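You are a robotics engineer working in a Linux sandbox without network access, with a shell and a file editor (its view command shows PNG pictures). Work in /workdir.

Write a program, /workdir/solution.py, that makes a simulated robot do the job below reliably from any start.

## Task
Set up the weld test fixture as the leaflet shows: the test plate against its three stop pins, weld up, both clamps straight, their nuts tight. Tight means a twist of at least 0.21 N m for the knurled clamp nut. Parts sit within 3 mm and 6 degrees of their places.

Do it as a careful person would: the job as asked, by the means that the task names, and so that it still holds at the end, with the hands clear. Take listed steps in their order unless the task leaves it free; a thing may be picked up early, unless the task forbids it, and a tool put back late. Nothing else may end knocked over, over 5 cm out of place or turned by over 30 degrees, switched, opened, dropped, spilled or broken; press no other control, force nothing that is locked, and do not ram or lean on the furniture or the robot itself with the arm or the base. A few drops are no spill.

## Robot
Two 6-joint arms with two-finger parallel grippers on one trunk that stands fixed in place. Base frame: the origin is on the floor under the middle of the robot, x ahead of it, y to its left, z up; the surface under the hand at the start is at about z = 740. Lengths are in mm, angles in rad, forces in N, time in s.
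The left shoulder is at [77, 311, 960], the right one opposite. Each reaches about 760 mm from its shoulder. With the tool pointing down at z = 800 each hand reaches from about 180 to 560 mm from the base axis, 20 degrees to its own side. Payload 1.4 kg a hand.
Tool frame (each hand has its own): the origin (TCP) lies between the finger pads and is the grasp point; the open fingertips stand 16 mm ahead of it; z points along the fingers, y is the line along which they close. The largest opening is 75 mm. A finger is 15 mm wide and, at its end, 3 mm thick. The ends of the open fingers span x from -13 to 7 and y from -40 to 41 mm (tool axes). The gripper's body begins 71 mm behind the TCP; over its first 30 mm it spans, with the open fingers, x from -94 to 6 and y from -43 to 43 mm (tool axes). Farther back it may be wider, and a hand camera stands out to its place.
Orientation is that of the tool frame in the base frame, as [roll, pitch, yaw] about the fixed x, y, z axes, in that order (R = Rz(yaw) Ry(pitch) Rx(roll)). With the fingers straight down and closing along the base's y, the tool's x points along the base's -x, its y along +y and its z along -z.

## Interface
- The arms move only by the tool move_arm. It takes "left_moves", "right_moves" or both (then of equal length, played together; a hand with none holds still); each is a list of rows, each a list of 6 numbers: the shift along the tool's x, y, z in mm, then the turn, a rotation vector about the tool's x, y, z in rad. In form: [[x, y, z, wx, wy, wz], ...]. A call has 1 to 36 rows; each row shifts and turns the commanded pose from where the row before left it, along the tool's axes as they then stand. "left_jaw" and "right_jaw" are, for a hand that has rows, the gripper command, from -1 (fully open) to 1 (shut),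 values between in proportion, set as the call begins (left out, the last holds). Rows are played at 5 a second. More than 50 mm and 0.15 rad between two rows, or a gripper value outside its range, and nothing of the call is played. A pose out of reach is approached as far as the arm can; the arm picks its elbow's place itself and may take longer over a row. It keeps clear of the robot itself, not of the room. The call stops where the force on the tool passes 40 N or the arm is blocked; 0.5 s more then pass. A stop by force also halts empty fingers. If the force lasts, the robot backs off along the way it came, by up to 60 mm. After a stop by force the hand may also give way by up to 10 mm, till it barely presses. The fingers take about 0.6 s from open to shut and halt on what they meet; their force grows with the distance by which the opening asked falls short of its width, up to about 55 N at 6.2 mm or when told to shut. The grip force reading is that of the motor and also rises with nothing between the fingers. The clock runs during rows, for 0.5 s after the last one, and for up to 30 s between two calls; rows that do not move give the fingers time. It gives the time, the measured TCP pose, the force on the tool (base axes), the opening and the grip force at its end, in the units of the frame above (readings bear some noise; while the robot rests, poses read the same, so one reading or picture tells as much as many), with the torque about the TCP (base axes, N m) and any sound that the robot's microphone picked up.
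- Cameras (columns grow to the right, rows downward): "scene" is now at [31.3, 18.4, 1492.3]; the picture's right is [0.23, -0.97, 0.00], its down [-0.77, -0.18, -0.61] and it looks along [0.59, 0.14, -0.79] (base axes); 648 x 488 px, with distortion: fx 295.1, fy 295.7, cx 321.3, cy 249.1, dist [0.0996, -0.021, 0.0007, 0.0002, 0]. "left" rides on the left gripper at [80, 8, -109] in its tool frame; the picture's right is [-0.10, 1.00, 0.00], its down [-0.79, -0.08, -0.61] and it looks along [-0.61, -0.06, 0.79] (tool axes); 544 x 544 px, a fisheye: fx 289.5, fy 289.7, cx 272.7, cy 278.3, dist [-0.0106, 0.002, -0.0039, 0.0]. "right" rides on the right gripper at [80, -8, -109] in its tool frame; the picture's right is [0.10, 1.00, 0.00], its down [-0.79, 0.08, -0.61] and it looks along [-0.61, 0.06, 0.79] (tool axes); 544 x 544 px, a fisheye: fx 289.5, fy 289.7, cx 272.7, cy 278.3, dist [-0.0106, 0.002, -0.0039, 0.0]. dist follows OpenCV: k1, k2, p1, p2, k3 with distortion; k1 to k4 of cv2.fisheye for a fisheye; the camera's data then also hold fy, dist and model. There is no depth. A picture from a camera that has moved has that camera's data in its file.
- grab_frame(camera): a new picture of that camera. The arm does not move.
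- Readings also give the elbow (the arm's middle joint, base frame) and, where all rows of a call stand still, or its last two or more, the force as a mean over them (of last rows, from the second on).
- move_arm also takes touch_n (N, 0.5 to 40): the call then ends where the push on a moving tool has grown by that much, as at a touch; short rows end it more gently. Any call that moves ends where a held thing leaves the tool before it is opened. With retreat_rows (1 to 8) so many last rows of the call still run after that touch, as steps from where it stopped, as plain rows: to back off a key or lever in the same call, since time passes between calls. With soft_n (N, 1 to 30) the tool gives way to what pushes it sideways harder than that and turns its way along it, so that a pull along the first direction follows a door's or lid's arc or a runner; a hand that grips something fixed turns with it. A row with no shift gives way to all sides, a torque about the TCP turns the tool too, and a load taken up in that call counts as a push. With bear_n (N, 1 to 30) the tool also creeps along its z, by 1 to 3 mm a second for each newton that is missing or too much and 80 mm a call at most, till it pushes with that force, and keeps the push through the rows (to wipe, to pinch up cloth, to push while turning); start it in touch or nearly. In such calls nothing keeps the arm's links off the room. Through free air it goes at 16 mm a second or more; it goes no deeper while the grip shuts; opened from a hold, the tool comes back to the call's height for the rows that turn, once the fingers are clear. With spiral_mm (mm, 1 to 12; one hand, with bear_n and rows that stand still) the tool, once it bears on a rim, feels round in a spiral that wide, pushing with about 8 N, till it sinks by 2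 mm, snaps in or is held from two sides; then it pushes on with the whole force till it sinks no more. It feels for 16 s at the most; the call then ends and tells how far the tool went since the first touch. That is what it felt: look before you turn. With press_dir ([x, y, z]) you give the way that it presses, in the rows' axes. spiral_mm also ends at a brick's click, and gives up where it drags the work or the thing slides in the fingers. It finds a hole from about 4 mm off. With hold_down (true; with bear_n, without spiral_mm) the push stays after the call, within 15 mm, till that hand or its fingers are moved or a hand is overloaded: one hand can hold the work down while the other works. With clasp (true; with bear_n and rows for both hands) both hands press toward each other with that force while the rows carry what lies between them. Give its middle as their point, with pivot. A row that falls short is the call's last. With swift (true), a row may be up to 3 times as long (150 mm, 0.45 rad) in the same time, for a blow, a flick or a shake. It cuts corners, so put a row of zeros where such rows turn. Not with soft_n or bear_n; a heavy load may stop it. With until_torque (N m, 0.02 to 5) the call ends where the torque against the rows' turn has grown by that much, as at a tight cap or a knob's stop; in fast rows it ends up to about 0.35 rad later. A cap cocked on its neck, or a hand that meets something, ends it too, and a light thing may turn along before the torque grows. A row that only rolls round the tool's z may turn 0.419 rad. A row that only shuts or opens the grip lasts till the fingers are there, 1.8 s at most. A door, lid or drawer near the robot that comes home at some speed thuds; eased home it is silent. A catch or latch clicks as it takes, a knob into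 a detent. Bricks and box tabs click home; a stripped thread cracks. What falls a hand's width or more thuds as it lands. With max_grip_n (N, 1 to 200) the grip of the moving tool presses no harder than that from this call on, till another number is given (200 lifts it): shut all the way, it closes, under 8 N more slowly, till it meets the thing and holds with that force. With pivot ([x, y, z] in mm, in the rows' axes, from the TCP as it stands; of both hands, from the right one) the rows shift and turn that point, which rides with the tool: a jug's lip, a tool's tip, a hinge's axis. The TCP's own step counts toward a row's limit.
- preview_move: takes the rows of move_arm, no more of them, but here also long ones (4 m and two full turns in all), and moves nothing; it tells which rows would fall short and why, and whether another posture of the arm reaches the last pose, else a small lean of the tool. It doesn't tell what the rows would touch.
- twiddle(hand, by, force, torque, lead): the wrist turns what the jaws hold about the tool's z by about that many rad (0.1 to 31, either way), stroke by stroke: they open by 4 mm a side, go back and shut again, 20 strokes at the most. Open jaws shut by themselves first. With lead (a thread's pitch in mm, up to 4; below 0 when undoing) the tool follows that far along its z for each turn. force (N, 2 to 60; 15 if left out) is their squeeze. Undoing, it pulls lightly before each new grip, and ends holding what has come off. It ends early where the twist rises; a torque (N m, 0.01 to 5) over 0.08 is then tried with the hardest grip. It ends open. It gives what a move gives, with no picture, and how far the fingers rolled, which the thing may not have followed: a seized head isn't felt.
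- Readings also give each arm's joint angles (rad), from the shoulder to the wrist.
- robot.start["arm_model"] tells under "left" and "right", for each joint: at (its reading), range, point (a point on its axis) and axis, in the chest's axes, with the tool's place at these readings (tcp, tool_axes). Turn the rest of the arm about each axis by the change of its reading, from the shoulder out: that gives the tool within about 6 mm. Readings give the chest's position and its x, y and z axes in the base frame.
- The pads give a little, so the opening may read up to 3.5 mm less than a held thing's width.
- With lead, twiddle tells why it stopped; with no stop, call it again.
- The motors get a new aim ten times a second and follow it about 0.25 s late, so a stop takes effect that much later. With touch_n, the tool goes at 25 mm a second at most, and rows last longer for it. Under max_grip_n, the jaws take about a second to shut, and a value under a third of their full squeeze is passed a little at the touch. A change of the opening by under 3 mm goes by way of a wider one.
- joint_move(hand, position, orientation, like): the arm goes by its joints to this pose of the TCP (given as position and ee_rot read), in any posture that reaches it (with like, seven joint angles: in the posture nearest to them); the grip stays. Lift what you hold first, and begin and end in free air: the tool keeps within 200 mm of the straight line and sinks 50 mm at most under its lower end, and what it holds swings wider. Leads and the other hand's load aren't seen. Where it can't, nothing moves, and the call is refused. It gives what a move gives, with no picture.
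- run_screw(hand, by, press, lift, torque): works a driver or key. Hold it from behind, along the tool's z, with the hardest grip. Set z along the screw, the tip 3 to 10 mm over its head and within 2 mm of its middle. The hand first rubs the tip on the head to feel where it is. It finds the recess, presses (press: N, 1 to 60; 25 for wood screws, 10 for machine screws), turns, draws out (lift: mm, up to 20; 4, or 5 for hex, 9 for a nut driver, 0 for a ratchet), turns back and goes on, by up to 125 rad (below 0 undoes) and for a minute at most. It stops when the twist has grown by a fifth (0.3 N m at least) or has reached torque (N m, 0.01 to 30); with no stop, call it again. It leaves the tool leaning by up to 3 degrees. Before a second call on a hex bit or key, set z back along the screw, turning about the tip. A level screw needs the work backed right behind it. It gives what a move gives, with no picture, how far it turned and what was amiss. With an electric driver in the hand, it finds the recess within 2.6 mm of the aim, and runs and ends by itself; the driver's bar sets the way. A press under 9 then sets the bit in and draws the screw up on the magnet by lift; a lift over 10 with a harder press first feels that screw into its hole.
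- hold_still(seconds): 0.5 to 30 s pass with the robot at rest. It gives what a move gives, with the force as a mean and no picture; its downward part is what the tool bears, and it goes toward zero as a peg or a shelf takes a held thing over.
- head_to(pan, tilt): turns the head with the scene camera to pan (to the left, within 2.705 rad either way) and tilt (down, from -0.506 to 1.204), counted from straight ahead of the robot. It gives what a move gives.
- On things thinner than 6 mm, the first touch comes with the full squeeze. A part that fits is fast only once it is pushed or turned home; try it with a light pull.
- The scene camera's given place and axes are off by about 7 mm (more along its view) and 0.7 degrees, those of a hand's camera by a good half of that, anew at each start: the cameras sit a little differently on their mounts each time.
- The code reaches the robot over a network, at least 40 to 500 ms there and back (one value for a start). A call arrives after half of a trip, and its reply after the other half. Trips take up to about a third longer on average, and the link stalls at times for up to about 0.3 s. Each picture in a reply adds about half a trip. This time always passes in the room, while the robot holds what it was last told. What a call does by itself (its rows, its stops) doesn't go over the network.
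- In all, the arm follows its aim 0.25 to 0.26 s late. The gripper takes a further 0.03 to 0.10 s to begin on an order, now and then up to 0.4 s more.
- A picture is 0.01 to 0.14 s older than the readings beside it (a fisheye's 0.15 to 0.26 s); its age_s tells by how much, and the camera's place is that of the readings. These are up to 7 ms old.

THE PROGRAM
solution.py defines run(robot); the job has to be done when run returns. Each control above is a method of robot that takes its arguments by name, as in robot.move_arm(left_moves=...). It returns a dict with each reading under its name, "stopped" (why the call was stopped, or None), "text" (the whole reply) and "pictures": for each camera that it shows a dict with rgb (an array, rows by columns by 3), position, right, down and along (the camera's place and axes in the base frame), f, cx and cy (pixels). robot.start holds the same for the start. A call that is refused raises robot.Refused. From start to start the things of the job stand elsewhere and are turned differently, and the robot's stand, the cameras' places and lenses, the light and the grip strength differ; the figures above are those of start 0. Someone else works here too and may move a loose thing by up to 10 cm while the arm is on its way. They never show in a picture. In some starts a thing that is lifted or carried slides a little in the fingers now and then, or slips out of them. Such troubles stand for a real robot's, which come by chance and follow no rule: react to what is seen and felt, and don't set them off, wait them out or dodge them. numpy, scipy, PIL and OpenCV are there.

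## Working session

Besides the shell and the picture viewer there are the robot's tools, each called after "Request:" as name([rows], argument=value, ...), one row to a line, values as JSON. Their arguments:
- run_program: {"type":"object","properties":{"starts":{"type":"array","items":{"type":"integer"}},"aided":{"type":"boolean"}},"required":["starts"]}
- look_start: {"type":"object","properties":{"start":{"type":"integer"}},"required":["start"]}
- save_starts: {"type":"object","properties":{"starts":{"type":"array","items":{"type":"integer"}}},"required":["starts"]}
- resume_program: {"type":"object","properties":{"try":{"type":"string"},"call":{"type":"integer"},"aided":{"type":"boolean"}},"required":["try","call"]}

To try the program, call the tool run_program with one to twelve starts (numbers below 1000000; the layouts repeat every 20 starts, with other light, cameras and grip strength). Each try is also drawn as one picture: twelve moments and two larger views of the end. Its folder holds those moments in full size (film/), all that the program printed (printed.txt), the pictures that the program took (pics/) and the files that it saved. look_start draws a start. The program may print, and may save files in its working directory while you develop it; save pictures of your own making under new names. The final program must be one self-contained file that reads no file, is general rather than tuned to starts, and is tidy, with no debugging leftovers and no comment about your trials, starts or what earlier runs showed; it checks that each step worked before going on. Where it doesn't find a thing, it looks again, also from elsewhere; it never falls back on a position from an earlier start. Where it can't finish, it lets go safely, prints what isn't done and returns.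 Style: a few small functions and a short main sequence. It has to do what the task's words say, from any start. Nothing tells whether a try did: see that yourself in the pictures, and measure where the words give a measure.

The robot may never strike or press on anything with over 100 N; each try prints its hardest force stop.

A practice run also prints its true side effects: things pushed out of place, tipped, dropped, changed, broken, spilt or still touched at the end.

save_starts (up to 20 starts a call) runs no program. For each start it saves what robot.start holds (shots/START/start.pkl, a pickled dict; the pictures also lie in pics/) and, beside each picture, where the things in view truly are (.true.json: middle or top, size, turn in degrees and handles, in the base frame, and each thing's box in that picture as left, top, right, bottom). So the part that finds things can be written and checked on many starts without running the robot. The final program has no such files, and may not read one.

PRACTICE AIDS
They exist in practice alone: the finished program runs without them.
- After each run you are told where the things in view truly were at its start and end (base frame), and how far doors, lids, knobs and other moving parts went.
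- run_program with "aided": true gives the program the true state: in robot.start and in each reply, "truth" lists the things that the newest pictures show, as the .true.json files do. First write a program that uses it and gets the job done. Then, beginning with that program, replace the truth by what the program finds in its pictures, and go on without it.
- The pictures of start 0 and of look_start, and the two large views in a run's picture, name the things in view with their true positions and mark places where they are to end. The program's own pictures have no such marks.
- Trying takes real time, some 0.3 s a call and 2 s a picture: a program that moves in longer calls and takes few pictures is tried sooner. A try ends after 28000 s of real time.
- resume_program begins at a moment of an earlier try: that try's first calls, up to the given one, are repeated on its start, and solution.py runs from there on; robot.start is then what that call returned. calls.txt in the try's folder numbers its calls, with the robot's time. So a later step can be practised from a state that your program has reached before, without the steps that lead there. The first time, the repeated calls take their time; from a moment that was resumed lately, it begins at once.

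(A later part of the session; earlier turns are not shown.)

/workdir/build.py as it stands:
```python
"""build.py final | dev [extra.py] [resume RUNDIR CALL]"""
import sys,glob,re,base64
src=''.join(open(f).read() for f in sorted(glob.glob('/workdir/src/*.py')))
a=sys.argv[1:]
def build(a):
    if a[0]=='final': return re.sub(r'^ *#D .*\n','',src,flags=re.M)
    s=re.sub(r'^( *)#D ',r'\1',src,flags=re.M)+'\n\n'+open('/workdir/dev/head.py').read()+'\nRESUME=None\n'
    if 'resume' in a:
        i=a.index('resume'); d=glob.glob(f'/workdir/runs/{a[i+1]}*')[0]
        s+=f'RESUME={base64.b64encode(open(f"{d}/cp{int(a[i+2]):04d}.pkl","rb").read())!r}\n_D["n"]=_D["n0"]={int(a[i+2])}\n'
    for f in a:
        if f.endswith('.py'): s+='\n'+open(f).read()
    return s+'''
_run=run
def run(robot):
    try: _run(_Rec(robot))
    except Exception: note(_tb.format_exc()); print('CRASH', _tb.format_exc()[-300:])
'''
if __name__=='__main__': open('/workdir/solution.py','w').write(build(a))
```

Request:
run_program(starts=[93,92,60,20,79,69,33,90,26,64], aided=true)

```text
start 93: the program ran to its end; ended at 243 s after 130 calls; force stops 0; side effects: none; picture: runs/023_start93/film.png
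truly, at the start (base frame, mm): rest button middle [446.0, 308.0, 763.0], turned -99.0 degrees; rest button middle [439.0, 266.0, 763.0], turned -99.0 degrees; rest button middle [433.0, 225.0, 763.0], turned -99.0 degrees; stop pin middle [427.0, 183.0, 767.0], turned -99.0 degrees; stop pin middle [495.0, 300.0, 767.0], turned -99.0 degrees; stop pin middle [489.0, 259.0, 767.0], turned -99.0 degrees; heel post middle [482.0, 217.0, 769.0], turned -99.0 degrees; heel post middle [476.0, 176.0, 769.0], turned -99.0 degrees; welded test plate middle [680.0, 283.0, 747.0], turned -49.0 degrees; strap clamp middle [528.0, -113.0, 746.0], turned -50.0 degrees; thick washer middle [526.0, -182.0, 744.0], turned -104.0 degrees; strap clamp middle [610.0, -182.0, 746.0], turned -78.0 degrees; thick washer middle [586.0, -265.0, 744.0], turned -82.0 degrees; spark shield middle [713.0, -232.0, 785.0], turned -63.0 degrees; knurled clamp nut middle [461.0, -328.0, 750.0], turned -11.0 degrees; knurled clamp nut middle [532.0, -300.0, 750.0], turned -19.0 degrees
truly, at the end (base frame, mm): rest button middle [446.0, 308.0, 763.0], turned -99.0 degrees; rest button middle [439.0, 266.0, 763.0], turned -99.0 degrees; rest button middle [433.0, 225.0, 763.0], turned -99.0 degrees; stop pin middle [427.0, 183.0, 767.0], turned -99.0 degrees; stop pin middle [495.0, 300.0, 767.0], turned -99.0 degrees; stop pin middle [489.0, 259.0, 767.0], turned -99.0 degrees; heel post middle [482.0, 217.0, 769.0], turned -99.0 degrees; heel post middle [476.0, 176.0, 769.0], turned -99.0 degrees; welded test plate middle [680.0, 283.0, 747.0], turned -49.0 degrees; strap clamp middle [528.0, -113.0, 746.0], turned -50.0 degrees; thick washer middle [526.0, -182.0, 744.0], turned -104.0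 degrees; strap clamp middle [610.0, -182.0, 746.0], turned -78.0 degrees; thick washer middle [586.0, -265.0, 744.0], turned -82.0 degrees; spark shield middle [687.0, 50.0, 799.0], turned 90.0 degrees; knurled clamp nut middle [461.0, -328.0, 750.0], turned -11.0 degrees; knurled clamp nut middle [532.0, -300.0, 750.0], turned -19.0 degrees
The fixture is set up.

start 92: the program ran to its end; ended at 251 s after 149 calls; force stops 0; side effects: none; picture: runs/023_start92/film.png
truly, at the start (base frame, mm): rest button middle [375.0, 319.0, 763.0], turned -69.0 degrees; rest button middle [390.0, 280.0, 763.0], turned -69.0 degrees; rest button middle [405.0, 241.0, 763.0], turned -69.0 degrees; stop pin middle [421.0, 202.0, 767.0], turned -69.0 degrees; stop pin middle [421.0, 337.0, 767.0], turned -69.0 degrees; stop pin middle [436.0, 298.0, 767.0], turned -69.0 degrees; heel post middle [452.0, 259.0, 769.0], turned -69.0 degrees; heel post middle [467.0, 220.0, 769.0], turned -69.0 degrees; welded test plate middle [667.0, 303.0, 747.0], turned -65.0 degrees; strap clamp middle [461.0, -175.0, 746.0], turned -97.0 degrees; thick washer middle [383.0, -271.0, 744.0], turned -85.0 degrees; strap clamp middle [524.0, -207.0, 746.0], turned -69.0 degrees; thick washer middle [620.0, -172.0, 744.0], turned -59.0 degrees; spark shield middle [653.0, -295.0, 785.0], turned -76.0 degrees; knurled clamp nut middle [384.0, -372.0, 750.0], turned -18.0 degrees; knurled clamp nut middle [526.0, -357.0, 750.0], turned -7.0 degrees
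truly, at the end (base frame, mm): rest button middle [375.0, 319.0, 763.0], turned -69.0 degrees; rest button middle [390.0, 280.0, 763.0], turned -69.0 degrees; rest button middle [405.0, 241.0, 763.0], turned -69.0 degrees; stop pin middle [421.0, 202.0, 767.0], turned -69.0 degrees; stop pin middle [421.0, 337.0, 767.0], turned -69.0 degrees; stop pin middle [436.0, 298.0, 767.0], turned -69.0 degrees; heel post middle [452.0, 259.0, 769.0], turned -69.0 degrees; heel post middle [467.0, 220.0, 769.0], turned -69.0 degrees; welded test plate middle [667.0, 303.0, 747.0], turned -65.0 degrees; strap clamp middle [461.0, -175.0, 746.0], turned -97.0 degrees; thick washer middle [383.0, -271.0, 744.0], turned -85.0 degrees; strap clamp middle [524.0, -207.0, 746.0], turned -69.0 degrees; thick washer middle [620.0, -172.0, 744.0], turned -59.0 degrees; spark shield middle [637.0, 0.0, 799.0], turned 90.0 degrees; knurled clamp nut middle [384.0, -372.0, 750.0], turned -18.0 degrees; knurled clamp nut middle [526.0, -357.0, 750.0], turned -7.0 degrees
The fixture is set up.

start 60: the program ran to its end; ended at 239 s after 143 calls; force stops 0; side effects: none; picture: runs/023_start60/film.png
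truly, at the start (base frame, mm): rest button middle [488.0, 308.0, 763.0], turned -116.0 degrees; rest button middle [469.0, 270.0, 763.0], turned -116.0 degrees; rest button middle [451.0, 232.0, 763.0], turned -116.0 degrees; stop pin middle [432.0, 194.0, 767.0], turned -116.0 degrees; stop pin middle [533.0, 286.0, 767.0], turned -116.0 degrees; stop pin middle [514.0, 248.0, 767.0], turned -116.0 degrees; heel post middle [496.0, 210.0, 769.0], turned -116.0 degrees; heel post middle [477.0, 173.0, 769.0], turned -116.0 degrees; welded test plate middle [721.0, 295.0, 747.0], turned -53.0 degrees; strap clamp middle [493.0, -179.0, 746.0], turned -79.0 degrees; thick washer middle [429.0, -148.0, 744.0], turned -66.0 degrees; strap clamp middle [623.0, -184.0, 746.0], turned -88.0 degrees; thick washer middle [527.0, -283.0, 744.0], turned -57.0 degrees; spark shield middle [699.0, -240.0, 785.0], turned -106.0 degrees; knurled clamp nut middle [443.0, -269.0, 750.0], turned -21.0 degrees; knurled clamp nut middle [597.0, -296.0, 750.0], turned 3.0 degrees
truly, at the end (base frame, mm): rest button middle [488.0, 308.0, 763.0], turned -116.0 degrees; rest button middle [469.0, 270.0, 763.0], turned -116.0 degrees; rest button middle [451.0, 232.0, 763.0], turned -116.0 degrees; stop pin middle [432.0, 194.0, 767.0], turned -116.0 degrees; stop pin middle [533.0, 286.0, 767.0], turned -116.0 degrees; stop pin middle [514.0, 248.0, 767.0], turned -116.0 degrees; heel post middle [496.0, 210.0, 769.0], turned -116.0 degrees; heel post middle [477.0, 173.0, 769.0], turned -116.0 degrees; welded test plate middle [721.0, 295.0, 747.0], turned -53.0 degrees; strap clamp middle [493.0, -179.0, 746.0], turned -79.0 degrees; thick washer middle [429.0, -148.0, 744.0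], turned -66.0 degrees; strap clamp middle [623.0, -184.0, 746.0], turned -88.0 degrees; thick washer middle [527.0, -283.0, 744.0], turned -57.0 degrees; spark shield middle [687.0, 49.0, 799.0], turned -90.0 degrees; knurled clamp nut middle [443.0, -269.0, 750.0], turned -21.0 degrees; knurled clamp nut middle [597.0, -296.0, 750.0], turned 3.0 degrees
The fixture is set up.

start 20: the program ran to its end; ended at 276 s after 150 calls; force stops 0; side effects: none; picture: runs/023_start20/film.png
truly, at the start (base frame, mm): rest button middle [488.0, 308.0, 763.0], turned -116.0 degrees; rest button middle [469.0, 270.0, 763.0], turned -116.0 degrees; rest button middle [451.0, 232.0, 763.0], turned -116.0 degrees; stop pin middle [432.0, 194.0, 767.0], turned -116.0 degrees; stop pin middle [533.0, 286.0, 767.0], turned -116.0 degrees; stop pin middle [514.0, 248.0, 767.0], turned -116.0 degrees; heel post middle [496.0, 210.0, 769.0], turned -116.0 degrees; heel post middle [477.0, 173.0, 769.0], turned -116.0 degrees; welded test plate middle [721.0, 295.0, 747.0], turned -53.0 degrees; strap clamp middle [493.0, -179.0, 746.0], turned -79.0 degrees; thick washer middle [429.0, -148.0, 744.0], turned -66.0 degrees; strap clamp middle [623.0, -184.0, 746.0], turned -88.0 degrees; thick washer middle [527.0, -283.0, 744.0], turned -57.0 degrees; spark shield middle [699.0, -240.0, 785.0], turned -106.0 degrees; knurled clamp nut middle [443.0, -269.0, 750.0], turned -21.0 degrees; knurled clamp nut middle [597.0, -296.0, 750.0], turned 3.0 degrees
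truly, at the end (base frame, mm): rest button middle [488.0, 308.0, 763.0], turned -116.0 degrees; rest button middle [469.0, 270.0, 763.0], turned -116.0 degrees; rest button middle [451.0, 232.0, 763.0], turned -116.0 degrees; stop pin middle [432.0, 194.0, 767.0], turned -116.0 degrees; stop pin middle [533.0, 286.0, 767.0], turned -116.0 degrees; stop pin middle [514.0, 248.0, 767.0], turned -116.0 degrees; heel post middle [496.0, 210.0, 769.0], turned -116.0 degrees; heel post middle [477.0, 173.0, 769.0], turned -116.0 degrees; welded test plate middle [721.0, 295.0, 747.0], turned -53.0 degrees; strap clamp middle [493.0, -179.0, 746.0], turned -79.0 degrees; thick washer middle [429.0, -148.0, 744.0], turned -66.0 degrees; strap clamp middle [623.0, -184.0, 746.0], turned -88.0 degrees; thick washer middle [527.0, -283.0, 744.0], turned -57.0 degrees; spark shield middle [687.0, 50.0, 799.0], turned -90.0 degrees; knurled clamp nut middle [443.0, -269.0, 750.0], turned -21.0 degrees; knurled clamp nut middle [597.0, -296.0, 750.0], turned 3.0 degrees
The fixture is set up.

start 79: the program ran to its end; ended at 318 s after 196 calls; force stops 0; side effects: none; picture: runs/023_start79/film.png
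truly, at the start (base frame, mm): rest button middle [472.0, 342.0, 763.0], turned -109.0 degrees; rest button middle [458.0, 302.0, 763.0], turned -109.0 degrees; rest button middle [445.0, 263.0, 763.0], turned -109.0 degrees; stop pin middle [431.0, 223.0, 767.0], turned -109.0 degrees; stop pin middle [519.0, 326.0, 767.0], turned -109.0 degrees; stop pin middle [506.0, 286.0, 767.0], turned -109.0 degrees; heel post middle [492.0, 246.0, 769.0], turned -109.0 degrees; heel post middle [478.0, 207.0, 769.0], turned -109.0 degrees; welded test plate middle [699.0, 274.0, 747.0], turned -79.0 degrees; strap clamp middle [542.0, -166.0, 746.0], turned -77.0 degrees; thick washer middle [479.0, -197.0, 744.0], turned -78.0 degrees; strap clamp middle [601.0, -183.0, 746.0], turned -90.0 degrees; thick washer middle [599.0, -289.0, 744.0], turned -116.0 degrees; spark shield middle [700.0, -267.0, 785.0], turned -85.0 degrees; knurled clamp nut middle [412.0, -264.0, 750.0], turned -10.0 degrees; knurled clamp nut middle [487.0, -278.0, 750.0], turned 16.0 degrees
truly, at the end (base frame, mm): rest button middle [472.0, 342.0, 763.0], turned -109.0 degrees; rest button middle [458.0, 302.0, 763.0], turned -109.0 degrees; rest button middle [445.0, 263.0, 763.0], turned -109.0 degrees; stop pin middle [431.0, 223.0, 767.0], turned -109.0 degrees; stop pin middle [519.0, 326.0, 767.0], turned -109.0 degrees; stop pin middle [506.0, 286.0, 767.0], turned -109.0 degrees; heel post middle [492.0, 246.0, 769.0], turned -109.0 degrees; heel post middle [478.0, 207.0, 769.0], turned -109.0 degrees; welded test plate middle [699.0, 274.0, 747.0], turned -79.0 degrees; strap clamp middle [542.0, -166.0, 746.0], turned -77.0 degrees; thick washer middle [479.0, -197.0, 744.0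], turned -78.0 degrees; strap clamp middle [601.0, -183.0, 746.0], turned -90.0 degrees; thick washer middle [599.0, -289.0, 744.0], turned -116.0 degrees; spark shield middle [687.0, 49.0, 799.0], turned 90.0 degrees; knurled clamp nut middle [412.0, -264.0, 750.0], turned -10.0 degrees; knurled clamp nut middle [487.0, -278.0, 750.0], turned 16.0 degrees
The fixture is set up.

start 69: the program ran to its end; ended at 326 s after 183 calls; force stops 0; side effects: none; picture: runs/023_start69/film.png
truly, at the start (base frame, mm): rest button middle [488.0, 262.0, 763.0], turned -109.0 degrees; rest button middle [475.0, 222.0, 763.0], turned -109.0 degrees; rest button middle [461.0, 183.0, 763.0], turned -109.0 degrees; stop pin middle [447.0, 143.0, 767.0], turned -109.0 degrees; stop pin middle [536.0, 246.0, 767.0], turned -109.0 degrees; stop pin middle [522.0, 206.0, 767.0], turned -109.0 degrees; heel post middle [508.0, 166.0, 769.0], turned -109.0 degrees; heel post middle [494.0, 127.0, 769.0], turned -109.0 degrees; welded test plate middle [649.0, 284.0, 747.0], turned -74.0 degrees; strap clamp middle [441.0, -153.0, 746.0], turned -95.0 degrees; thick washer middle [621.0, -205.0, 744.0], turned -109.0 degrees; strap clamp middle [490.0, -216.0, 746.0], turned -83.0 degrees; thick washer middle [621.0, -282.0, 744.0], turned -113.0 degrees; spark shield middle [737.0, -300.0, 785.0], turned -84.0 degrees; knurled clamp nut middle [479.0, -321.0, 750.0], turned -18.0 degrees; knurled clamp nut middle [555.0, -353.0, 750.0], turned -1.0 degrees
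truly, at the end (base frame, mm): rest button middle [488.0, 262.0, 763.0], turned -109.0 degrees; rest button middle [475.0, 222.0, 763.0], turned -109.0 degrees; rest button middle [461.0, 183.0, 763.0], turned -109.0 degrees; stop pin middle [447.0, 143.0, 767.0], turned -109.0 degrees; stop pin middle [536.0, 246.0, 767.0], turned -109.0 degrees; stop pin middle [522.0, 206.0, 767.0], turned -109.0 degrees; heel post middle [508.0, 166.0, 769.0], turned -109.0 degrees; heel post middle [494.0, 127.0, 769.0], turned -109.0 degrees; welded test plate middle [649.0, 284.0, 747.0], turned -74.0 degrees; strap clamp middle [441.0, -153.0, 746.0], turned -95.0 degrees; thick washer middle [621.0, -205.0, 744.0], turned -109.0 degrees; strap clamp middle [490.0, -216.0, 746.0], turned -83.0 degrees; thick washer middle [621.0, -282.0, 744.0], turned -113.0 degrees; spark shield middle [687.0, 0.0, 799.0], turned 90.0 degrees; knurled clamp nut middle [479.0, -321.0, 750.0], turned -18.0 degrees; knurled clamp nut middle [555.0, -353.0, 750.0], turned -1.0 degrees
The fixture is set up.

start 33: the program ran to its end; ended at 240 s after 144 calls; force stops 0; side effects: none; picture: runs/023_start33/film.png
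truly, at the start (base frame, mm): rest button middle [446.0, 308.0, 763.0], turned -99.0 degrees; rest button middle [439.0, 266.0, 763.0], turned -99.0 degrees; rest button middle [433.0, 225.0, 763.0], turned -99.0 degrees; stop pin middle [427.0, 183.0, 767.0], turned -99.0 degrees; stop pin middle [495.0, 300.0, 767.0], turned -99.0 degrees; stop pin middle [489.0, 259.0, 767.0], turned -99.0 degrees; heel post middle [482.0, 217.0, 769.0], turned -99.0 degrees; heel post middle [476.0, 176.0, 769.0], turned -99.0 degrees; welded test plate middle [680.0, 283.0, 747.0], turned -49.0 degrees; strap clamp middle [528.0, -113.0, 746.0], turned -50.0 degrees; thick washer middle [526.0, -182.0, 744.0], turned -104.0 degrees; strap clamp middle [610.0, -182.0, 746.0], turned -78.0 degrees; thick washer middle [586.0, -265.0, 744.0], turned -82.0 degrees; spark shield middle [713.0, -232.0, 785.0], turned -63.0 degrees; knurled clamp nut middle [461.0, -328.0, 750.0], turned -11.0 degrees; knurled clamp nut middle [532.0, -300.0, 750.0], turned -19.0 degrees
truly, at the end (base frame, mm): rest button middle [446.0, 308.0, 763.0], turned -99.0 degrees; rest button middle [439.0, 266.0, 763.0], turned -99.0 degrees; rest button middle [433.0, 225.0, 763.0], turned -99.0 degrees; stop pin middle [427.0, 183.0, 767.0], turned -99.0 degrees; stop pin middle [495.0, 300.0, 767.0], turned -99.0 degrees; stop pin middle [489.0, 259.0, 767.0], turned -99.0 degrees; heel post middle [482.0, 217.0, 769.0], turned -99.0 degrees; heel post middle [476.0, 176.0, 769.0], turned -99.0 degrees; welded test plate middle [680.0, 283.0, 747.0], turned -49.0 degrees; strap clamp middle [528.0, -113.0, 746.0], turned -50.0 degrees; thick washer middle [526.0, -182.0, 744.0], turned -104.0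 degrees; strap clamp middle [610.0, -182.0, 746.0], turned -78.0 degrees; thick washer middle [586.0, -265.0, 744.0], turned -82.0 degrees; spark shield middle [686.0, 49.0, 799.0], turned 90.0 degrees; knurled clamp nut middle [461.0, -328.0, 750.0], turned -11.0 degrees; knurled clamp nut middle [532.0, -300.0, 750.0], turned -19.0 degrees
The fixture is set up.

start 90: the program ran to its end; ended at 303 s after 174 calls; force stops 0; side effects: none; picture: runs/023_start90/film.png
truly, at the start (base frame, mm): rest button middle [503.0, 313.0, 763.0], turned -85.0 degrees; rest button middle [506.0, 272.0, 763.0], turned -85.0 degrees; rest button middle [510.0, 230.0, 763.0], turned -85.0 degrees; stop pin middle [513.0, 188.0, 767.0], turned -85.0 degrees; stop pin middle [553.0, 317.0, 767.0], turned -85.0 degrees; stop pin middle [556.0, 276.0, 767.0], turned -85.0 degrees; heel post middle [560.0, 234.0, 769.0], turned -85.0 degrees; heel post middle [563.0, 192.0, 769.0], turned -85.0 degrees; welded test plate middle [651.0, 249.0, 747.0], turned -77.0 degrees; strap clamp middle [429.0, -109.0, 746.0], turned -87.0 degrees; thick washer middle [365.0, -258.0, 744.0], turned -58.0 degrees; strap clamp middle [504.0, -208.0, 746.0], turned -59.0 degrees; thick washer middle [584.0, -311.0, 744.0], turned -70.0 degrees; spark shield middle [660.0, -280.0, 785.0], turned -75.0 degrees; knurled clamp nut middle [389.0, -330.0, 750.0], turned 17.0 degrees; knurled clamp nut middle [586.0, -424.0, 750.0], turned -25.0 degrees
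truly, at the end (base frame, mm): rest button middle [503.0, 313.0, 763.0], turned -85.0 degrees; rest button middle [506.0, 272.0, 763.0], turned -85.0 degrees; rest button middle [510.0, 230.0, 763.0], turned -85.0 degrees; stop pin middle [513.0, 188.0, 767.0], turned -85.0 degrees; stop pin middle [553.0, 317.0, 767.0], turned -85.0 degrees; stop pin middle [556.0, 276.0, 767.0], turned -85.0 degrees; heel post middle [560.0, 234.0, 769.0], turned -85.0 degrees; heel post middle [563.0, 192.0, 769.0], turned -85.0 degrees; welded test plate middle [651.0, 249.0, 747.0], turned -77.0 degrees; strap clamp middle [429.0, -109.0, 746.0], turned -87.0 degrees; thick washer middle [365.0, -258.0, 744.0], turned -58.0 degrees; strap clamp middle [504.0, -208.0, 746.0], turned -59.0 degrees; thick washer middle [584.0, -311.0, 744.0], turned -70.0 degrees; spark shield middle [637.0, -1.0, 799.0], turned 90.0 degrees; knurled clamp nut middle [389.0, -330.0, 750.0], turned 17.0 degrees; knurled clamp nut middle [586.0, -424.0, 750.0], turned -25.0 degrees
The fixture is set up.

start 26: the program ran to its end; ended at 286 s after 144 calls; force stops 0; side effects: none; picture: runs/023_start26/film.png
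truly, at the start (base frame, mm): rest button middle [435.0, 316.0, 763.0], turned -56.0 degrees; rest button middle [459.0, 281.0, 763.0], turned -56.0 degrees; rest button middle [482.0, 246.0, 763.0], turned -56.0 degrees; stop pin middle [506.0, 211.0, 767.0], turned -56.0 degrees; stop pin middle [477.0, 344.0, 767.0], turned -56.0 degrees; stop pin middle [500.0, 309.0, 767.0], turned -56.0 degrees; heel post middle [524.0, 274.0, 769.0], turned -56.0 degrees; heel post middle [547.0, 239.0, 769.0], turned -56.0 degrees; welded test plate middle [652.0, 212.0, 747.0], turned -103.0 degrees; strap clamp middle [370.0, -103.0, 746.0], turned -75.0 degrees; thick washer middle [386.0, -213.0, 744.0], turned -63.0 degrees; strap clamp middle [455.0, -145.0, 746.0], turned -93.0 degrees; thick washer middle [471.0, -258.0, 744.0], turned -66.0 degrees; spark shield middle [651.0, -303.0, 785.0], turned -90.0 degrees; knurled clamp nut middle [628.0, -424.0, 750.0], turned 1.0 degrees; knurled clamp nut middle [524.0, -238.0, 750.0], turned 25.0 degrees
truly, at the end (base frame, mm): rest button middle [435.0, 316.0, 763.0], turned -56.0 degrees; rest button middle [459.0, 281.0, 763.0], turned -56.0 degrees; rest button middle [482.0, 246.0, 763.0], turned -56.0 degrees; stop pin middle [506.0, 211.0, 767.0], turned -56.0 degrees; stop pin middle [477.0, 344.0, 767.0], turned -56.0 degrees; stop pin middle [500.0, 309.0, 767.0], turned -56.0 degrees; heel post middle [524.0, 274.0, 769.0], turned -56.0 degrees; heel post middle [547.0, 239.0, 769.0], turned -56.0 degrees; welded test plate middle [652.0, 212.0, 747.0], turned -103.0 degrees; strap clamp middle [370.0, -103.0, 746.0], turned -75.0 degrees; thick washer middle [386.0, -213.0, 744.0], turned -63.0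 degrees; strap clamp middle [455.0, -145.0, 746.0], turned -93.0 degrees; thick washer middle [471.0, -258.0, 744.0], turned -66.0 degrees; spark shield middle [636.0, -1.0, 799.0], turned -90.0 degrees; knurled clamp nut middle [628.0, -424.0, 750.0], turned 1.0 degrees; knurled clamp nut middle [524.0, -238.0, 750.0], turned 25.0 degrees
The fixture is set up.

start 64: the program ran to its end; ended at 278 s after 166 calls; force stops 0; side effects: none; picture: runs/023_start64/film.png
truly, at the start (base frame, mm): rest button middle [485.0, 366.0, 763.0], turned -87.0 degrees; rest button middle [487.0, 324.0, 763.0], turned -87.0 degrees; rest button middle [489.0, 282.0, 763.0], turned -87.0 degrees; stop pin middle [492.0, 240.0, 767.0], turned -87.0 degrees; stop pin middle [534.0, 369.0, 767.0], turned -87.0 degrees; stop pin middle [537.0, 327.0, 767.0], turned -87.0 degrees; heel post middle [539.0, 285.0, 769.0], turned -87.0 degrees; heel post middle [542.0, 243.0, 769.0], turned -87.0 degrees; welded test plate middle [694.0, 289.0, 747.0], turned -69.0 degrees; strap clamp middle [511.0, -231.0, 746.0], turned -82.0 degrees; thick washer middle [397.0, -184.0, 744.0], turned -55.0 degrees; strap clamp middle [574.0, -210.0, 746.0], turned -115.0 degrees; thick washer middle [572.0, -339.0, 744.0], turned -56.0 degrees; spark shield middle [657.0, -307.0, 785.0], turned -103.0 degrees; knurled clamp nut middle [557.0, -427.0, 750.0], turned 8.0 degrees; knurled clamp nut middle [495.0, -396.0, 750.0], turned -21.0 degrees
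truly, at the end (base frame, mm): rest button middle [485.0, 366.0, 763.0], turned -87.0 degrees; rest button middle [487.0, 324.0, 763.0], turned -87.0 degrees; rest button middle [489.0, 282.0, 763.0], turned -87.0 degrees; stop pin middle [492.0, 240.0, 767.0], turned -87.0 degrees; stop pin middle [534.0, 369.0, 767.0], turned -87.0 degrees; stop pin middle [537.0, 327.0, 767.0], turned -87.0 degrees; heel post middle [539.0, 285.0, 769.0], turned -87.0 degrees; heel post middle [542.0, 243.0, 769.0], turned -87.0 degrees; welded test plate middle [694.0, 289.0, 747.0], turned -69.0 degrees; strap clamp middle [511.0, -231.0, 746.0], turned -82.0 degrees; thick washer middle [397.0, -184.0, 744.0], turned -55.0 degrees; strap clamp middle [574.0, -210.0, 746.0], turned -115.0 degrees; thick washer middle [572.0, -339.0, 744.0], turned -56.0 degrees; spark shield middle [637.0, -1.0, 799.0], turned -90.0 degrees; knurled clamp nut middle [557.0, -427.0, 750.0], turned 8.0 degrees; knurled clamp nut middle [495.0, -396.0, 750.0], turned -21.0 degrees
The fixture is set up.
```

```bash
cd /workdir && for d in runs/023_*; do echo ${d#runs/} $(grep -h VARIANT $d/log.txt) pushes $(grep -c "push shield" $d/log.txt) sightings $(grep -c " ends" $d/log.txt) doubt $(grep -c DOUBT $d/log.txt) $(grep -h "push shield" $d/log.txt | cut -c5-) $(grep STAND $d/log.txt | tail -1); grep " seen" $d/log.txt | sed -E 's/ +/ /g; s/ depth.*//; s/[0-9]+ seen//' | tr '\n' ';'; echo; done; python3 build.py dev; (export OMP_NUM_THREADS=1; timeout 900 python3 dev/fake.py 0 > tmp/fake.out 2>&1 &) ; cat dev/drop.py; cat dev/fake.py | head -80
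```

```text
023_start20 97 VARIANT 0 pushes 0 sightings 8 doubt 0 148 STAND [ -0.8 -8.5 -0. 0. 0. -13.3]
 [1.5 8.8] 5.3; [-0.1 5. ] 7.3; [0.2 0.1] -1.1;
023_start26 pushes 0 sightings 4 doubt 0 143 STAND [ 3.7 -15.9 0. 0. 0. 167.9]
 [1.7 6.7] 5.3; [-0.1 5. ] 9.1; [0.1 0.2] -0.9;
023_start33 pushes 0 sightings 5 doubt 0 141 STAND [-21.3 1.2 0. -0. 0. 12.3]
 [1.5 7. ] 3.4; [ 6.2 10.1] 8.4; [3.2 8.2] 7.6; [-0.3 4.1] 6.1; [ 0.3 -0.2] -0.7;
023_start60 pushes 0 sightings 3 doubt 0 140 STAND [ 0.1 -4. -0. 0. 0. -14. ]
 [ 5. 12.6] 6.7; [ 7. 13.2] 9.0; [ 6.2 12.9] 8.8; [ 4.7 10.7] 8.2; [ 2.9 10.1] 8.0; [0.1 7.5] 6.9; [0.4 0.2] -1.2;
023_start64 pushes 0 sightings 8 doubt 0 163 STAND [-22.5 19.4 0. -0. 0. -1.7]
 [0.1 4.1] 4.2; [1.9 5.8] 3.8; [1.8 4.6] 9.4; [-0. 2.5] 6.7; [ 0.2 -0.5] -0.7;
023_start69 112 VARIANT 0 pushes 0 sightings 8 doubt 0 180 STAND [16.6 17.7 0. 0. -0. 14.3]
 [-0.3 5.9] 5.0; [2.3 7. ] 7.4; [2.2 7. ] 7.6; [0.3 5.2] 5.6; [ 0.3 -0. ] -0.8;
023_start79 pushes 0 sightings 8 doubt 0 193 STAND [11.6 4.7 0. -0. -0. 13.3]
 [3.7 9.8] 3.9; [ 6.4 11.6] 8.5; [ 6.9 12.2] 8.6; [ 5.1 10.4] 8.2; [4.2 9.8] 8.1; [0.3 6.1] 6.6; [ 0.4 -0. ] -1.0;
023_start90 pushes 0 sightings 5 doubt 0 171 STAND [ 5.9 9. 0. 0. -0. 13.2]
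 [-0.5 3.7] 2.6; [3. 6.3] 8.6; [3.1 5.8] 8.7; [2.5 5.2] 9.0; [-1. 2.3] 8.3; [-1. -1.] -0.9;
023_start92 121 VARIANT 0 pushes 0 sightings 4 doubt 0 147 STAND [-5.7 12.2 0. -0. 0. 13.2]
 [0.4 4.8] 4.3; [6.8 9.2] 7.6; [6. 8.8] 7.6; [4.9 7.2] 7.5; [4.2 6.6] 7.8; [2.2 4.9] 8.2; [-0.6 3. ] 5.4; [-0.4 -0.6] -0.7;
023_start93 101 VARIANT 0 pushes 0 sightings 4 doubt 0 127 STAND [-15.2 0.5 -0. -0. -0. 13. ]
 [2.1 8.3] 2.6; [0.1 3.5] 6.8; [-0.2 -0.5] -1.0;
# practice only: lets go of carried parts now and then
import sys as _sys
DROP = dict(button=.45, pin=.35, post=.4, plate=.6, clamp=.5, washer=.5, nut=.5, shield=.5)
def inject(robot, name, k):
    if name != 'move_arm': return
    f, names, arm = _sys._getframe(), [], None
    while f:
        names.append(f.f_code.co_name)
        if names[-1] == 'play': arm = f.f_locals['self']
        f = f.f_back
    if 'follow' not in names or not arm.held or 'put_aside' in names: return
    rng = _D.setdefault('rng', np.random.default_rng(int(abs(sum(robot.start['left_position']) + sum(robot.start['right_ft_force'])) * 100)))
    first = id(arm.held) not in _D.setdefault('carried', set()); _D['carried'].add(id(arm.held))
    if rng.random() > DROP[arm.held.kind] * first: return
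    key, jaw = arm.side + '_moves', arm.side + '_jaw'; rows = k[key]; i = int(rng.integers(1, max(len(rows) - 2, 2)))
    robot.move_arm(**{key: rows[:i]})
    r0 = robot.move_arm(**{key: rows[i:i + 3], jaw: float(np.clip(1 - (arm.opening + 6) / 37.5, -1, 1))})
    reply = robot.move_arm(**{key: [STILL] * 4, jaw: 1.})
    _D['n'] += 2; note('INJECT', arm.held.kind, i, len(rows), reply[arm.side + '_position'], reply[arm.side + '_grip_width'])
    return dict(reply, stopped='injected', extra=2)
"""A kinematic stand-in robot that renders the models; only for catching code errors before a real try."""
import sys,pickle,json,copy,time
sys.path.insert(0,'/workdir'); import build
st=int(sys.argv[1]); exec(build.build(['dev']+sys.argv[2:])); _D.update(replay=True,logname='/workdir/tmp/fake.log')
src=open('/workdir/tmp/pal.py').read(); exec(src[src.index('KIND='):src.index("if __name__")])
FX={0:(611,43),2:(560,-10),9:(620,-10),13:(602,52)}
class Fake:
    class Refused(Exception): pass
    def __init__(s):
        s.start=pickle.load(open(f'/workdir/shots/{st}/start.pkl','rb')); s.A={k:Arm(s,k) for k in ('left','right')}; s.B=truth_bodies(st)+[make('leaflet',flat(FX[st][0]+190,0,740)),make('fixture',flat(*FX[st],762))]
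    def reply(s):
        r=dict(stopped=None,text='',pictures={},time=0)
        for k,a in s.A.items(): r.update({k+'_position':a.T[:3,3].tolist(),k+'_ee_rot':Rotation.from_matrix(a.T[:3,:3]).as_euler('xyz'),k+'_ft_force':[0,0,0.],k+'_ft_torque':[0,0,0.5],k+'_grip_width':a.opening})
        return r
    def head_to(s,**k): return s.reply()
    hold_still=head_to
    def snap(s,b):
        for kind,place,*_ in STEPS:
            seat=s.B[-1].T@place
            if b and kind==b.kind and norm(seat[:3,3]-b.T[:3,3])<20: b.T=seat if kind!='clamp' else seat@flat(yaw=.045)
    def move_arm(s,**k):
        for side,a in s.A.items():
            if side+'_jaw' in k:
                w=(1-k[side+'_jaw'])*37.5; s.snap(a.held); a.held=None; a.opening=w
                for b in s.B:
                    if b.kind=='shield' and w==0 and norm(b.T[:3,3]-a.T[:3,3])<120 and a.T[2,3]>790 and a.T[1,3]<-150: b.T=a.T@inv(pinching(SHIELD_GRIP,0,np.arccos(-a.T[2,2])))
                    if b.kind in WIDTH and WIDTH[b.kind]>w and b.solids[0].distance(apply(inv(b.T)@a.T,PINCH))<0: a.held=b; a.grip=inv(a.T)@b.T; a.opening=WIDTH[b.kind]
            for r in k.get(side+'_moves',[]):
                assert norm(r[:3])<=50 and norm(r[3:])<=.15; a.T=nudged(a.T,np.array(r))
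            if a.held: a.held.T=a.T@a.grip
        return s.reply()
    def grab_frame(s,camera):
        p=dict(s.start['pictures'][camera]); v=View(p)
        if camera!='scene':
            v.T=s.A[camera].T@s.A[camera].mount; p.update(position=v.T[:3,3],right=v.T[:3,0],down=v.T[:3,1],along=v.T[:3,2])
        h,w=v.rgb.shape[:2]; px=np.stack(np.mgrid[:h,:w][::-1],-1).reshape(-1,2); H=[a.body() for a in s.A.values()]
        for b in H: b.kind='h'
        p['rgb']=cv2.GaussianBlur(PALETTE[cast(v.eye,v.rays(px),s.B+H)[1]].reshape(h,w,3),(0,0),.7).astype(np.uint8)
        return dict(pictures={camera:p})
_run(Fake())
```

```bash
cd /workdir && cat tmp/fake.out | tail -30; echo ---; tail -15 tmp/fake.log; ps aux | grep fake | head; ls old; wc -l src/*.py solution.py
```

```text
---
0   travel left [380.7 162.8 882. ] top 892 merit 10.0
0   look left 0.97/174 [-0.7 -0.  -0.8  0.   0.1 -0. ]
0   travel left [460.5 342.9 892. ] top 892 merit 10.0
0   look left 0.96/107 [ 0.2  0.6 -0.3  0.1  0.   0.1]
0   travel left [260. 460. 990.] top 990 merit 10.0
0   travel right [ 330. -440.  920.] top 991 merit 10.0
0   travel right [ 330. -360.  920.] top 920 merit 10.0
0 mount right 0.86 [-0.4  0.1  0.1  0.   0.1 -0. ]
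0   travel right [ 411.1 -177.1  932. ] top 932 merit 10.0
0   look right 0.95/165 [ 1.6  2.2  6.8  0.4 -1.   0.2]
0   travel right [ 521. -107.  892.] top 939 merit 10.0
0   look right 0.97/275 [ 2.1 -0.1  1.7  0.2 -0.2  0.1]
0   travel right [480.9  -7.1 892. ] top 893 merit 10.0
0   look right 0.95/319 [ 0.5 -0.7  0.1 -0.  -0.3 -0.2]
0   travel right [ 571. -127.  892.] top 892 merit 10.0
agent    12467  0.0  0.0   7696  3284 ?        S    01:53   0:00 timeout 900 python3 dev/fake.py 0
agent    12492  0.0  0.0   4320  2664 ?        S    01:53   0:00 grep fake
h_handling.py
i_steps.py
src_009
src_010
src_011
src_012b
src_020
src_021
   102 src/a_geometry.py
   187 src/b_models.py
   162 src/c_vision.py
   267 src/d_arm.py
   132 src/e_finding.py
   164 src/f_cell.py
   111 src/g_survey.py
   141 src/h_planning.py
   208 src/i_handling.py
    78 src/ii_dislodging.py
   148 src/j_steps.py
   230 src/jj_shield.py
   125 src/k_main.py
  2117 solution.py
  4172 total
```

```bash
cd /workdir && cp -r src old/src_023 && cat src/j_steps.py src/k_main.py
```

```text
# ---------------------------------------------------------------- the leaflet's steps

TIGHT = .21


def turn_from(seat, part):
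    return wrap(yaw_of(part.T) - yaw_of(seat), 2 * np.pi if part.kind == "clamp" else np.pi)


def set_round(cell, part, seat):
    """A peg goes into its hole, a washer over its stud, and a nut onto the start of the thread."""
    height = seat[2, 3] - cell.fixture.T[2, 3]
    rest = THREAD_TOP if part.kind == "nut" else height
    arm, goal = bring(cell, part, raised(seat, rest - height) @ YAWS)
    mate(cell, arm, goal, SHANK if part.kind in PEGS else STUD_TOP - rest)


def check_round(cell, part, seat):
    inspect(cell, part, [seat], 1., 2.)
    if norm(part.T[:3, 3] - seat[:3, 3]) > 2.8:
        raise Trouble(f"a {part.kind} is not seated")


def set_plate(cell, part, seat):
    """Lays the plate on its buttons a little short of the pins, leaning it as far as reach demands."""
    lean, turn, flip = grid(np.arange(0, 22, 3) * DEG, np.arange(-10, 11, 5) * DEG, (0, np.pi))
    goals = np.array([turned(flat(-4.5 - 30 * abs(t), -6 - 15 * abs(t), 14, np.pi / 2 + t + f), (0, -b, 0), (-18, 0, 14))
                      for b, t, f in zip(lean, turn, flip)])
    arm, goal = bring(cell, part, cell.fixture.T @ goals, (lean / .15) ** 2 + (turn / .08) ** 2)
    #D note("  plate goal", tw(seat, goal))
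    hover(cell, arm, goal, 13)
    steady(cell, arm, goal, 13)
    set_down(arm, goal)


def seat_plate(cell, part, seat):
    """Pushes the plate against the two pins behind it and the one at its left end."""
    guesses = [flat(*part.T[:2, 3], seat[2, 3], yaw_of(seat) + turn_from(seat, part))]
    for attempt in range(12):
        inspect(cell, part, guesses, 3.5)
        gaps = part.solids[0].distance(apply(inv(part.T) @ cell.fixture.T, at_height(HOLES["pin"], 20))) - WIDTH["pin"] / 2
        #D note("  gaps", gaps, tw(seat, part.T))
        if gaps.max() < (1.3 if part in cell.placed else .3) + .12 * attempt:
            return
        if gaps[:2].max() > gaps[2] or gaps[:2].min() > 2:
            along = np.clip(8 * (gaps[1] - gaps[0]), -20, 20)
            push(cell, part, (along + gaps[2], 25, 7), yaw_of(cell.fixture.T), np.interp(along, (-26, 26), gaps[:2]) + 2)
        else:
            push(cell, part, (-55, 17, 7), yaw_of(seat), gaps[2] + 2, slant=-.25)
        guesses = [seat, seat @ flat(-gaps[2]), part.T]
    raise Trouble("the plate does not lie against its pins")


def set_clamp(cell, part, seat):
    turns = np.arange(-36, 37, 4) * DEG
    arm, goal = bring(cell, part, np.array([seat @ flat(yaw=t) for t in turns]), np.abs(turns) * 4)
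    mate(cell, arm, goal, STUD_TOP - 26)


def straighten(cell, part, seat):
    """Turns a clamp about its stud by pushing on whichever end stands out to the front."""
    front, extra, turn, guesses = -np.sign(seat[0, 1]), 0., np.inf, [part.T]
    for attempt in range(9):
        inspect(cell, part, guesses + [seat], 4.)
        turn, before = turn_from(seat, part) - .7 * DEG, turn  # the nut will drag it a little clockwise
        #D note("  clamp", tw(seat, part.T))
        if abs(turn) < (2.2 + .2 * attempt + (part in cell.placed)) * DEG:
            return
        extra, lever = extra + .6 if turn / before > .6 else 0., -32 if turn * front < 0 else 16
        play = np.clip(1 + front * twist_between(seat, part.T)[1], 0, 2)
        push(cell, part, (lever, 11 * front, 8), yaw_of(seat) + turn / 2 - front * np.pi / 2, .9 * abs(lever * turn) + play + extra)
        guesses = [seat @ flat(yaw=turn * .6)]
    raise Trouble("a clamp is not straight")


def around(nut_pose, heading, tilt):
    """Tool poses that have the nut's rim well between the pads."""
    return aimed(apply(nut_pose, (0, 0, 13)), heading, tilt) @ pose(p=(-1, 0, -8))


def plan_stroke(cell, nut, seat):
    """The arm, tilt and headings of the longest easy clockwise stroke around a nut."""
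    tilts, headings, strokes = np.arange(25, 58, 4) * DEG, np.arange(147, -148, -7) * DEG, []
    for arm in cell.arms:
        for tilt, costs in zip(tilts, effort(cell, arm, around(seat, headings, tilts[:, None]), 44, cell.without(nut))):
            runs = itertools.groupby(range(len(headings)), lambda i: costs[i] < 3.5)
            strokes += [(arm, tilt, headings[list(run)]) for easy, run in runs if easy]
    if max((len(stroke[2]) for stroke in strokes), default=0) < 4:
        raise Trouble("a nut is out of reach")
    return max(strokes, key=lambda stroke: len(stroke[2]) - 10 * stroke[1])


def strokes(cell, nut, seat, way):
    """Turns a nut down (way 1) or up (way -1); after each stroke, yields the arm and the nut's height over its seat."""
    arm, tilt, headings = plan_stroke(cell, nut, seat)
    #D note("  strokes", way, arm.side, tilt / DEG, headings[[0, -1]] / DEG)
    height, swept = nut.T[2, 3] - seat[2, 3], headings[::way]
    for stroke in range(int(14 * 2 * np.pi / np.ptp(headings))):
        nut.T, anew = raised(seat, height), stroke == 0 or arm.stopped
        if anew:
            cell.travel(arm, raised(around(nut.T, swept[-1], tilt), 25), 44)
            cell.park(arm.other)
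            cell.look(arm)
        arm.move(*around(nut.T, swept[::-1], tilt), step=8 if anew else 16, opening=44, wait=2, free=False)
        if stroke % 3 == 0 and refit(cell, [cell.look(arm)], [nut], .4, 1.5):
            height = max(nut.T[2, 3] - seat[2, 3], 0)
        swept, squeeze = (headings[::way], 32) if height > .6 else (headings[::way][:11], 200)
        arc = around(raised(seat, height), swept, tilt)
        arm.move(arc[0], arc[0], *arc, step=16, opening=0, free=False, max_grip_n=squeeze)
        #D note("  stroke", stroke, "h %.1f" % height, tw(arc[-1], arm.T), arm.torque[2], arm.opening)
        height = max(height - way * PITCH * np.ptp(swept) / (2 * np.pi), 0)
        yield arm, height


def run_down(cell, nut, seat):
    """Turns the nut until it is down and has withstood more than the twist asked."""
    twists, firm = [.1] * 9, 0
    for arm, height in strokes(cell, nut, seat, 1):
        twists.append(arm.torque[2])
        twist = twists[-1] - np.median(twists)  # less the joints' friction
        firm += (height < 1.2) * (3 if twist > 2 * TIGHT else twist > TIGHT or "force" in str(arm.stopped))
        if firm >= 3:
            break
    let_go(arm, 14)
    watch(cell, arm, nut)
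    check_round(cell, nut, seat)
    if firm < 3:
        raise Trouble("a nut does not get tight")


def has_stayed(cell, part, seat):
    inspect(cell, part, [part.T], 4.)
    #D note("  after", part.kind, tw(seat, part.T))
    return abs(turn_from(seat, part)) < 4.8 * DEG and norm(part.T[:2, 3] - seat[:2, 3]) < 2.6


def tighten(cell, nut, seat):
    """Tightens a nut on a plate and a clamp that lie right; if it drags them out of place, slackens it again."""
    beneath = [(part, cell.fixture.T @ place, finish) for part, (kind, place, _, finish) in zip(cell.placed, STEPS)
               if kind == "plate" or (kind == "clamp" and norm(part.T[:2, 3] - seat[:2, 3]) < 20)]
    for part, place, finish in beneath:
        finish(cell, part, place)
    run_down(cell, nut, seat)
    if not all(has_stayed(cell, part, place) for part, place, _ in beneath):
        let_go(next(arm for arm, height in strokes(cell, nut, seat, -1) if height > 1), 14)
        raise Trouble("a nut has dragged its clamp or the plate along")


# ---------------------------------------------------------------- getting over mishaps

def tumbles(part):
    """The ways in which a dropped part may lie on a level face."""
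    def lying(x, y, span):
        return spun(resting(part, rot((x * DEG, y * DEG, 0))), span, 18)

    if part.kind in ROUND:
        return lying(0, 0, 2) + lying(0, 180, 2) + lying(0, 90, 360)
    span = 360 if part.kind == "clamp" else 180
    return lying(0, 0, span) + lying(90, 0, span) * (part.kind != "plate")


def is_there(cell, part):
    """Looks at where the part seems to be from two sides, and if it is there, learns how it lies."""
    points = patch_of(part.middle, .8 * part.solids[0].radius)
    first = look_closely(cell, points)
    quality = pin_down([first, look_closely(cell, points, first.eye)], cell.without(part), part, tumbles(part))
    if part.kind in ("clamp", "washer", "shield") and part.T[2, 2] < 0:
        part.T = turned(part.T, part.T[:3, 0] * np.pi, part.middle)  # these are the same either way up
    return quality > .43


def find_again(cell, part, seat):
    """Looks for a part where it was, at its seat, and then all over the bench, however it may have come to lie."""
    views, refuted, last_seen, rest = [], [], part.T, part.T if part.last_rest is None else part.last_rest
    cell.things = cell.without(part)
    views.append(look_closely(cell, patch_of((*last_seen[:2, 3], BENCH_Z + BLOCK), 70)))
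    for part.T in (rest, *(stances(seat) if part.kind == "shield" else [seat])):
        if norm(part.T[:2, 3] - last_seen[:2, 3]) < 25 and refit(cell, views, [part], 3., 2.) > .7:
            return cell.things.append(part)
    part.holder = None
    for view in itertools.chain(views, overviews(cell)):
        quality, T = Evidence(view, cell.things + refuted).find(part, tumbles(part))
        if quality > .05:
            part.T = T
            refuted.append(make(part.kind, T))
            if is_there(cell, part):
                #D note("  FOUND", part.T[:3, 3], part.T[:3, 2] * 100)
                return cell.things.append(part)
    part.T = last_seen
    raise Trouble(f"the {part.kind} is not to be found")


def is_at(seat, part):
    """Whether the part lies so near its seat that the second half of its step can bring it home."""
    across, above, lean = dict(plate=(15, 2.8, 3), nut=(3, 12, 8), shield=(10, 10, 9)).get(part.kind, (2.8, 2.8, 9))
    offset = part.T[:3, 3] - seat[:3, 3]
    return part.T[2, 2] > np.cos(lean * DEG) and norm(offset[:2]) < across and -2.8 < offset[2] < above


def free_hands(cell, keep=None):
    for arm in cell.arms:
        if arm.held and arm.held.kind != keep:
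            put_aside(cell, arm)
        elif not arm.held and arm.T[2, 3] < BENCH_Z + 110:
            let_go(arm)


def recover(cell, part, seat):
    """Gets the hands free and the places of things known again; tells whether the part is at its seat."""
    free_hands(cell, keep="shield")
    if cell.right.held:
        return False
    find_moved(cell, *([] if part.holder else [part]))
    find_again(cell, part, seat)
    return is_at(seat, part)


def do_step(cell, kind, place, put, finish):
    part, seat = next(b for b in cell.without(*cell.placed) if b.kind == kind), cell.fixture.T @ place
    #D note("STEP", kind, place[:3, 3])
    for attempt in range(ATTEMPTS):
        try:
            if not (attempt and recover(cell, part, seat)):
                put(cell, part, seat)
            finish(cell, part, seat)
            #D note("  RESULT", kind, tw(seat, part.T))
            return cell.placed.append(part)
        except (Trouble, cell.robot.Refused) as trouble:
            print(f"Trying again: {trouble}.")
            #D note("TROUBLE", trouble, [f.name for f in _tb.extract_tb(trouble.__traceback__)])
    raise Trouble(f"the {kind} could not be set")


# ---------------------------------------------------------------- the job

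ATTEMPTS = 7
#D ATTEMPTS = 5
STEPS = [*((kind, flat(*hole), set_round, check_round) for kind in PEGS for hole in HOLES[kind]),
         ("plate", flat(0, 0, 14, np.pi / 2), set_plate, seat_plate),
         *(("clamp", flat(0, side * STUD_Y, 26, -side * np.pi / 2), set_clamp, straighten) for side in (1, -1)),
         *(("washer", flat(0, side * STUD_Y, 38), set_round, check_round) for side in (1, -1)),
         *(("nut", flat(0, side * STUD_Y, 46), set_round, tighten) for side in (1, -1)),
         ("shield", flat(SLOT_X, 0, 0, np.pi / 2), set_shield, seat_shield)]


def assemble(cell):
    for step in STEPS[len(cell.placed):]:
        do_step(cell, *step)
        #D checkpoint(cell, step[0])
    for stand, home in cell.displaced.items():
        turn_back(cell, stand, home)


def clear_hands(cell):
    for action in (free_hands, lambda c: c.park(c.right), lambda c: c.park(c.left)) * 2:
        with contextlib.suppress(Trouble, cell.robot.Refused):
            action(cell)


def run(robot):
    #D cell = restore(robot, RESUME)[0] if RESUME else Cell(robot); """
    cell = Cell(robot)
    #D """
    try:
        #D if not RESUME: survey(cell); checkpoint(cell, "survey")
        #D """
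        survey(cell)
        #D """
        assemble(cell)
        print("The fixture is set up.")
    except (Trouble, robot.Refused) as trouble:
        print(f"Stopped: {trouble}. Not done:", ", ".join(step[0] for step in STEPS[len(cell.placed):]) or "tidying up")
    clear_hands(cell)
```

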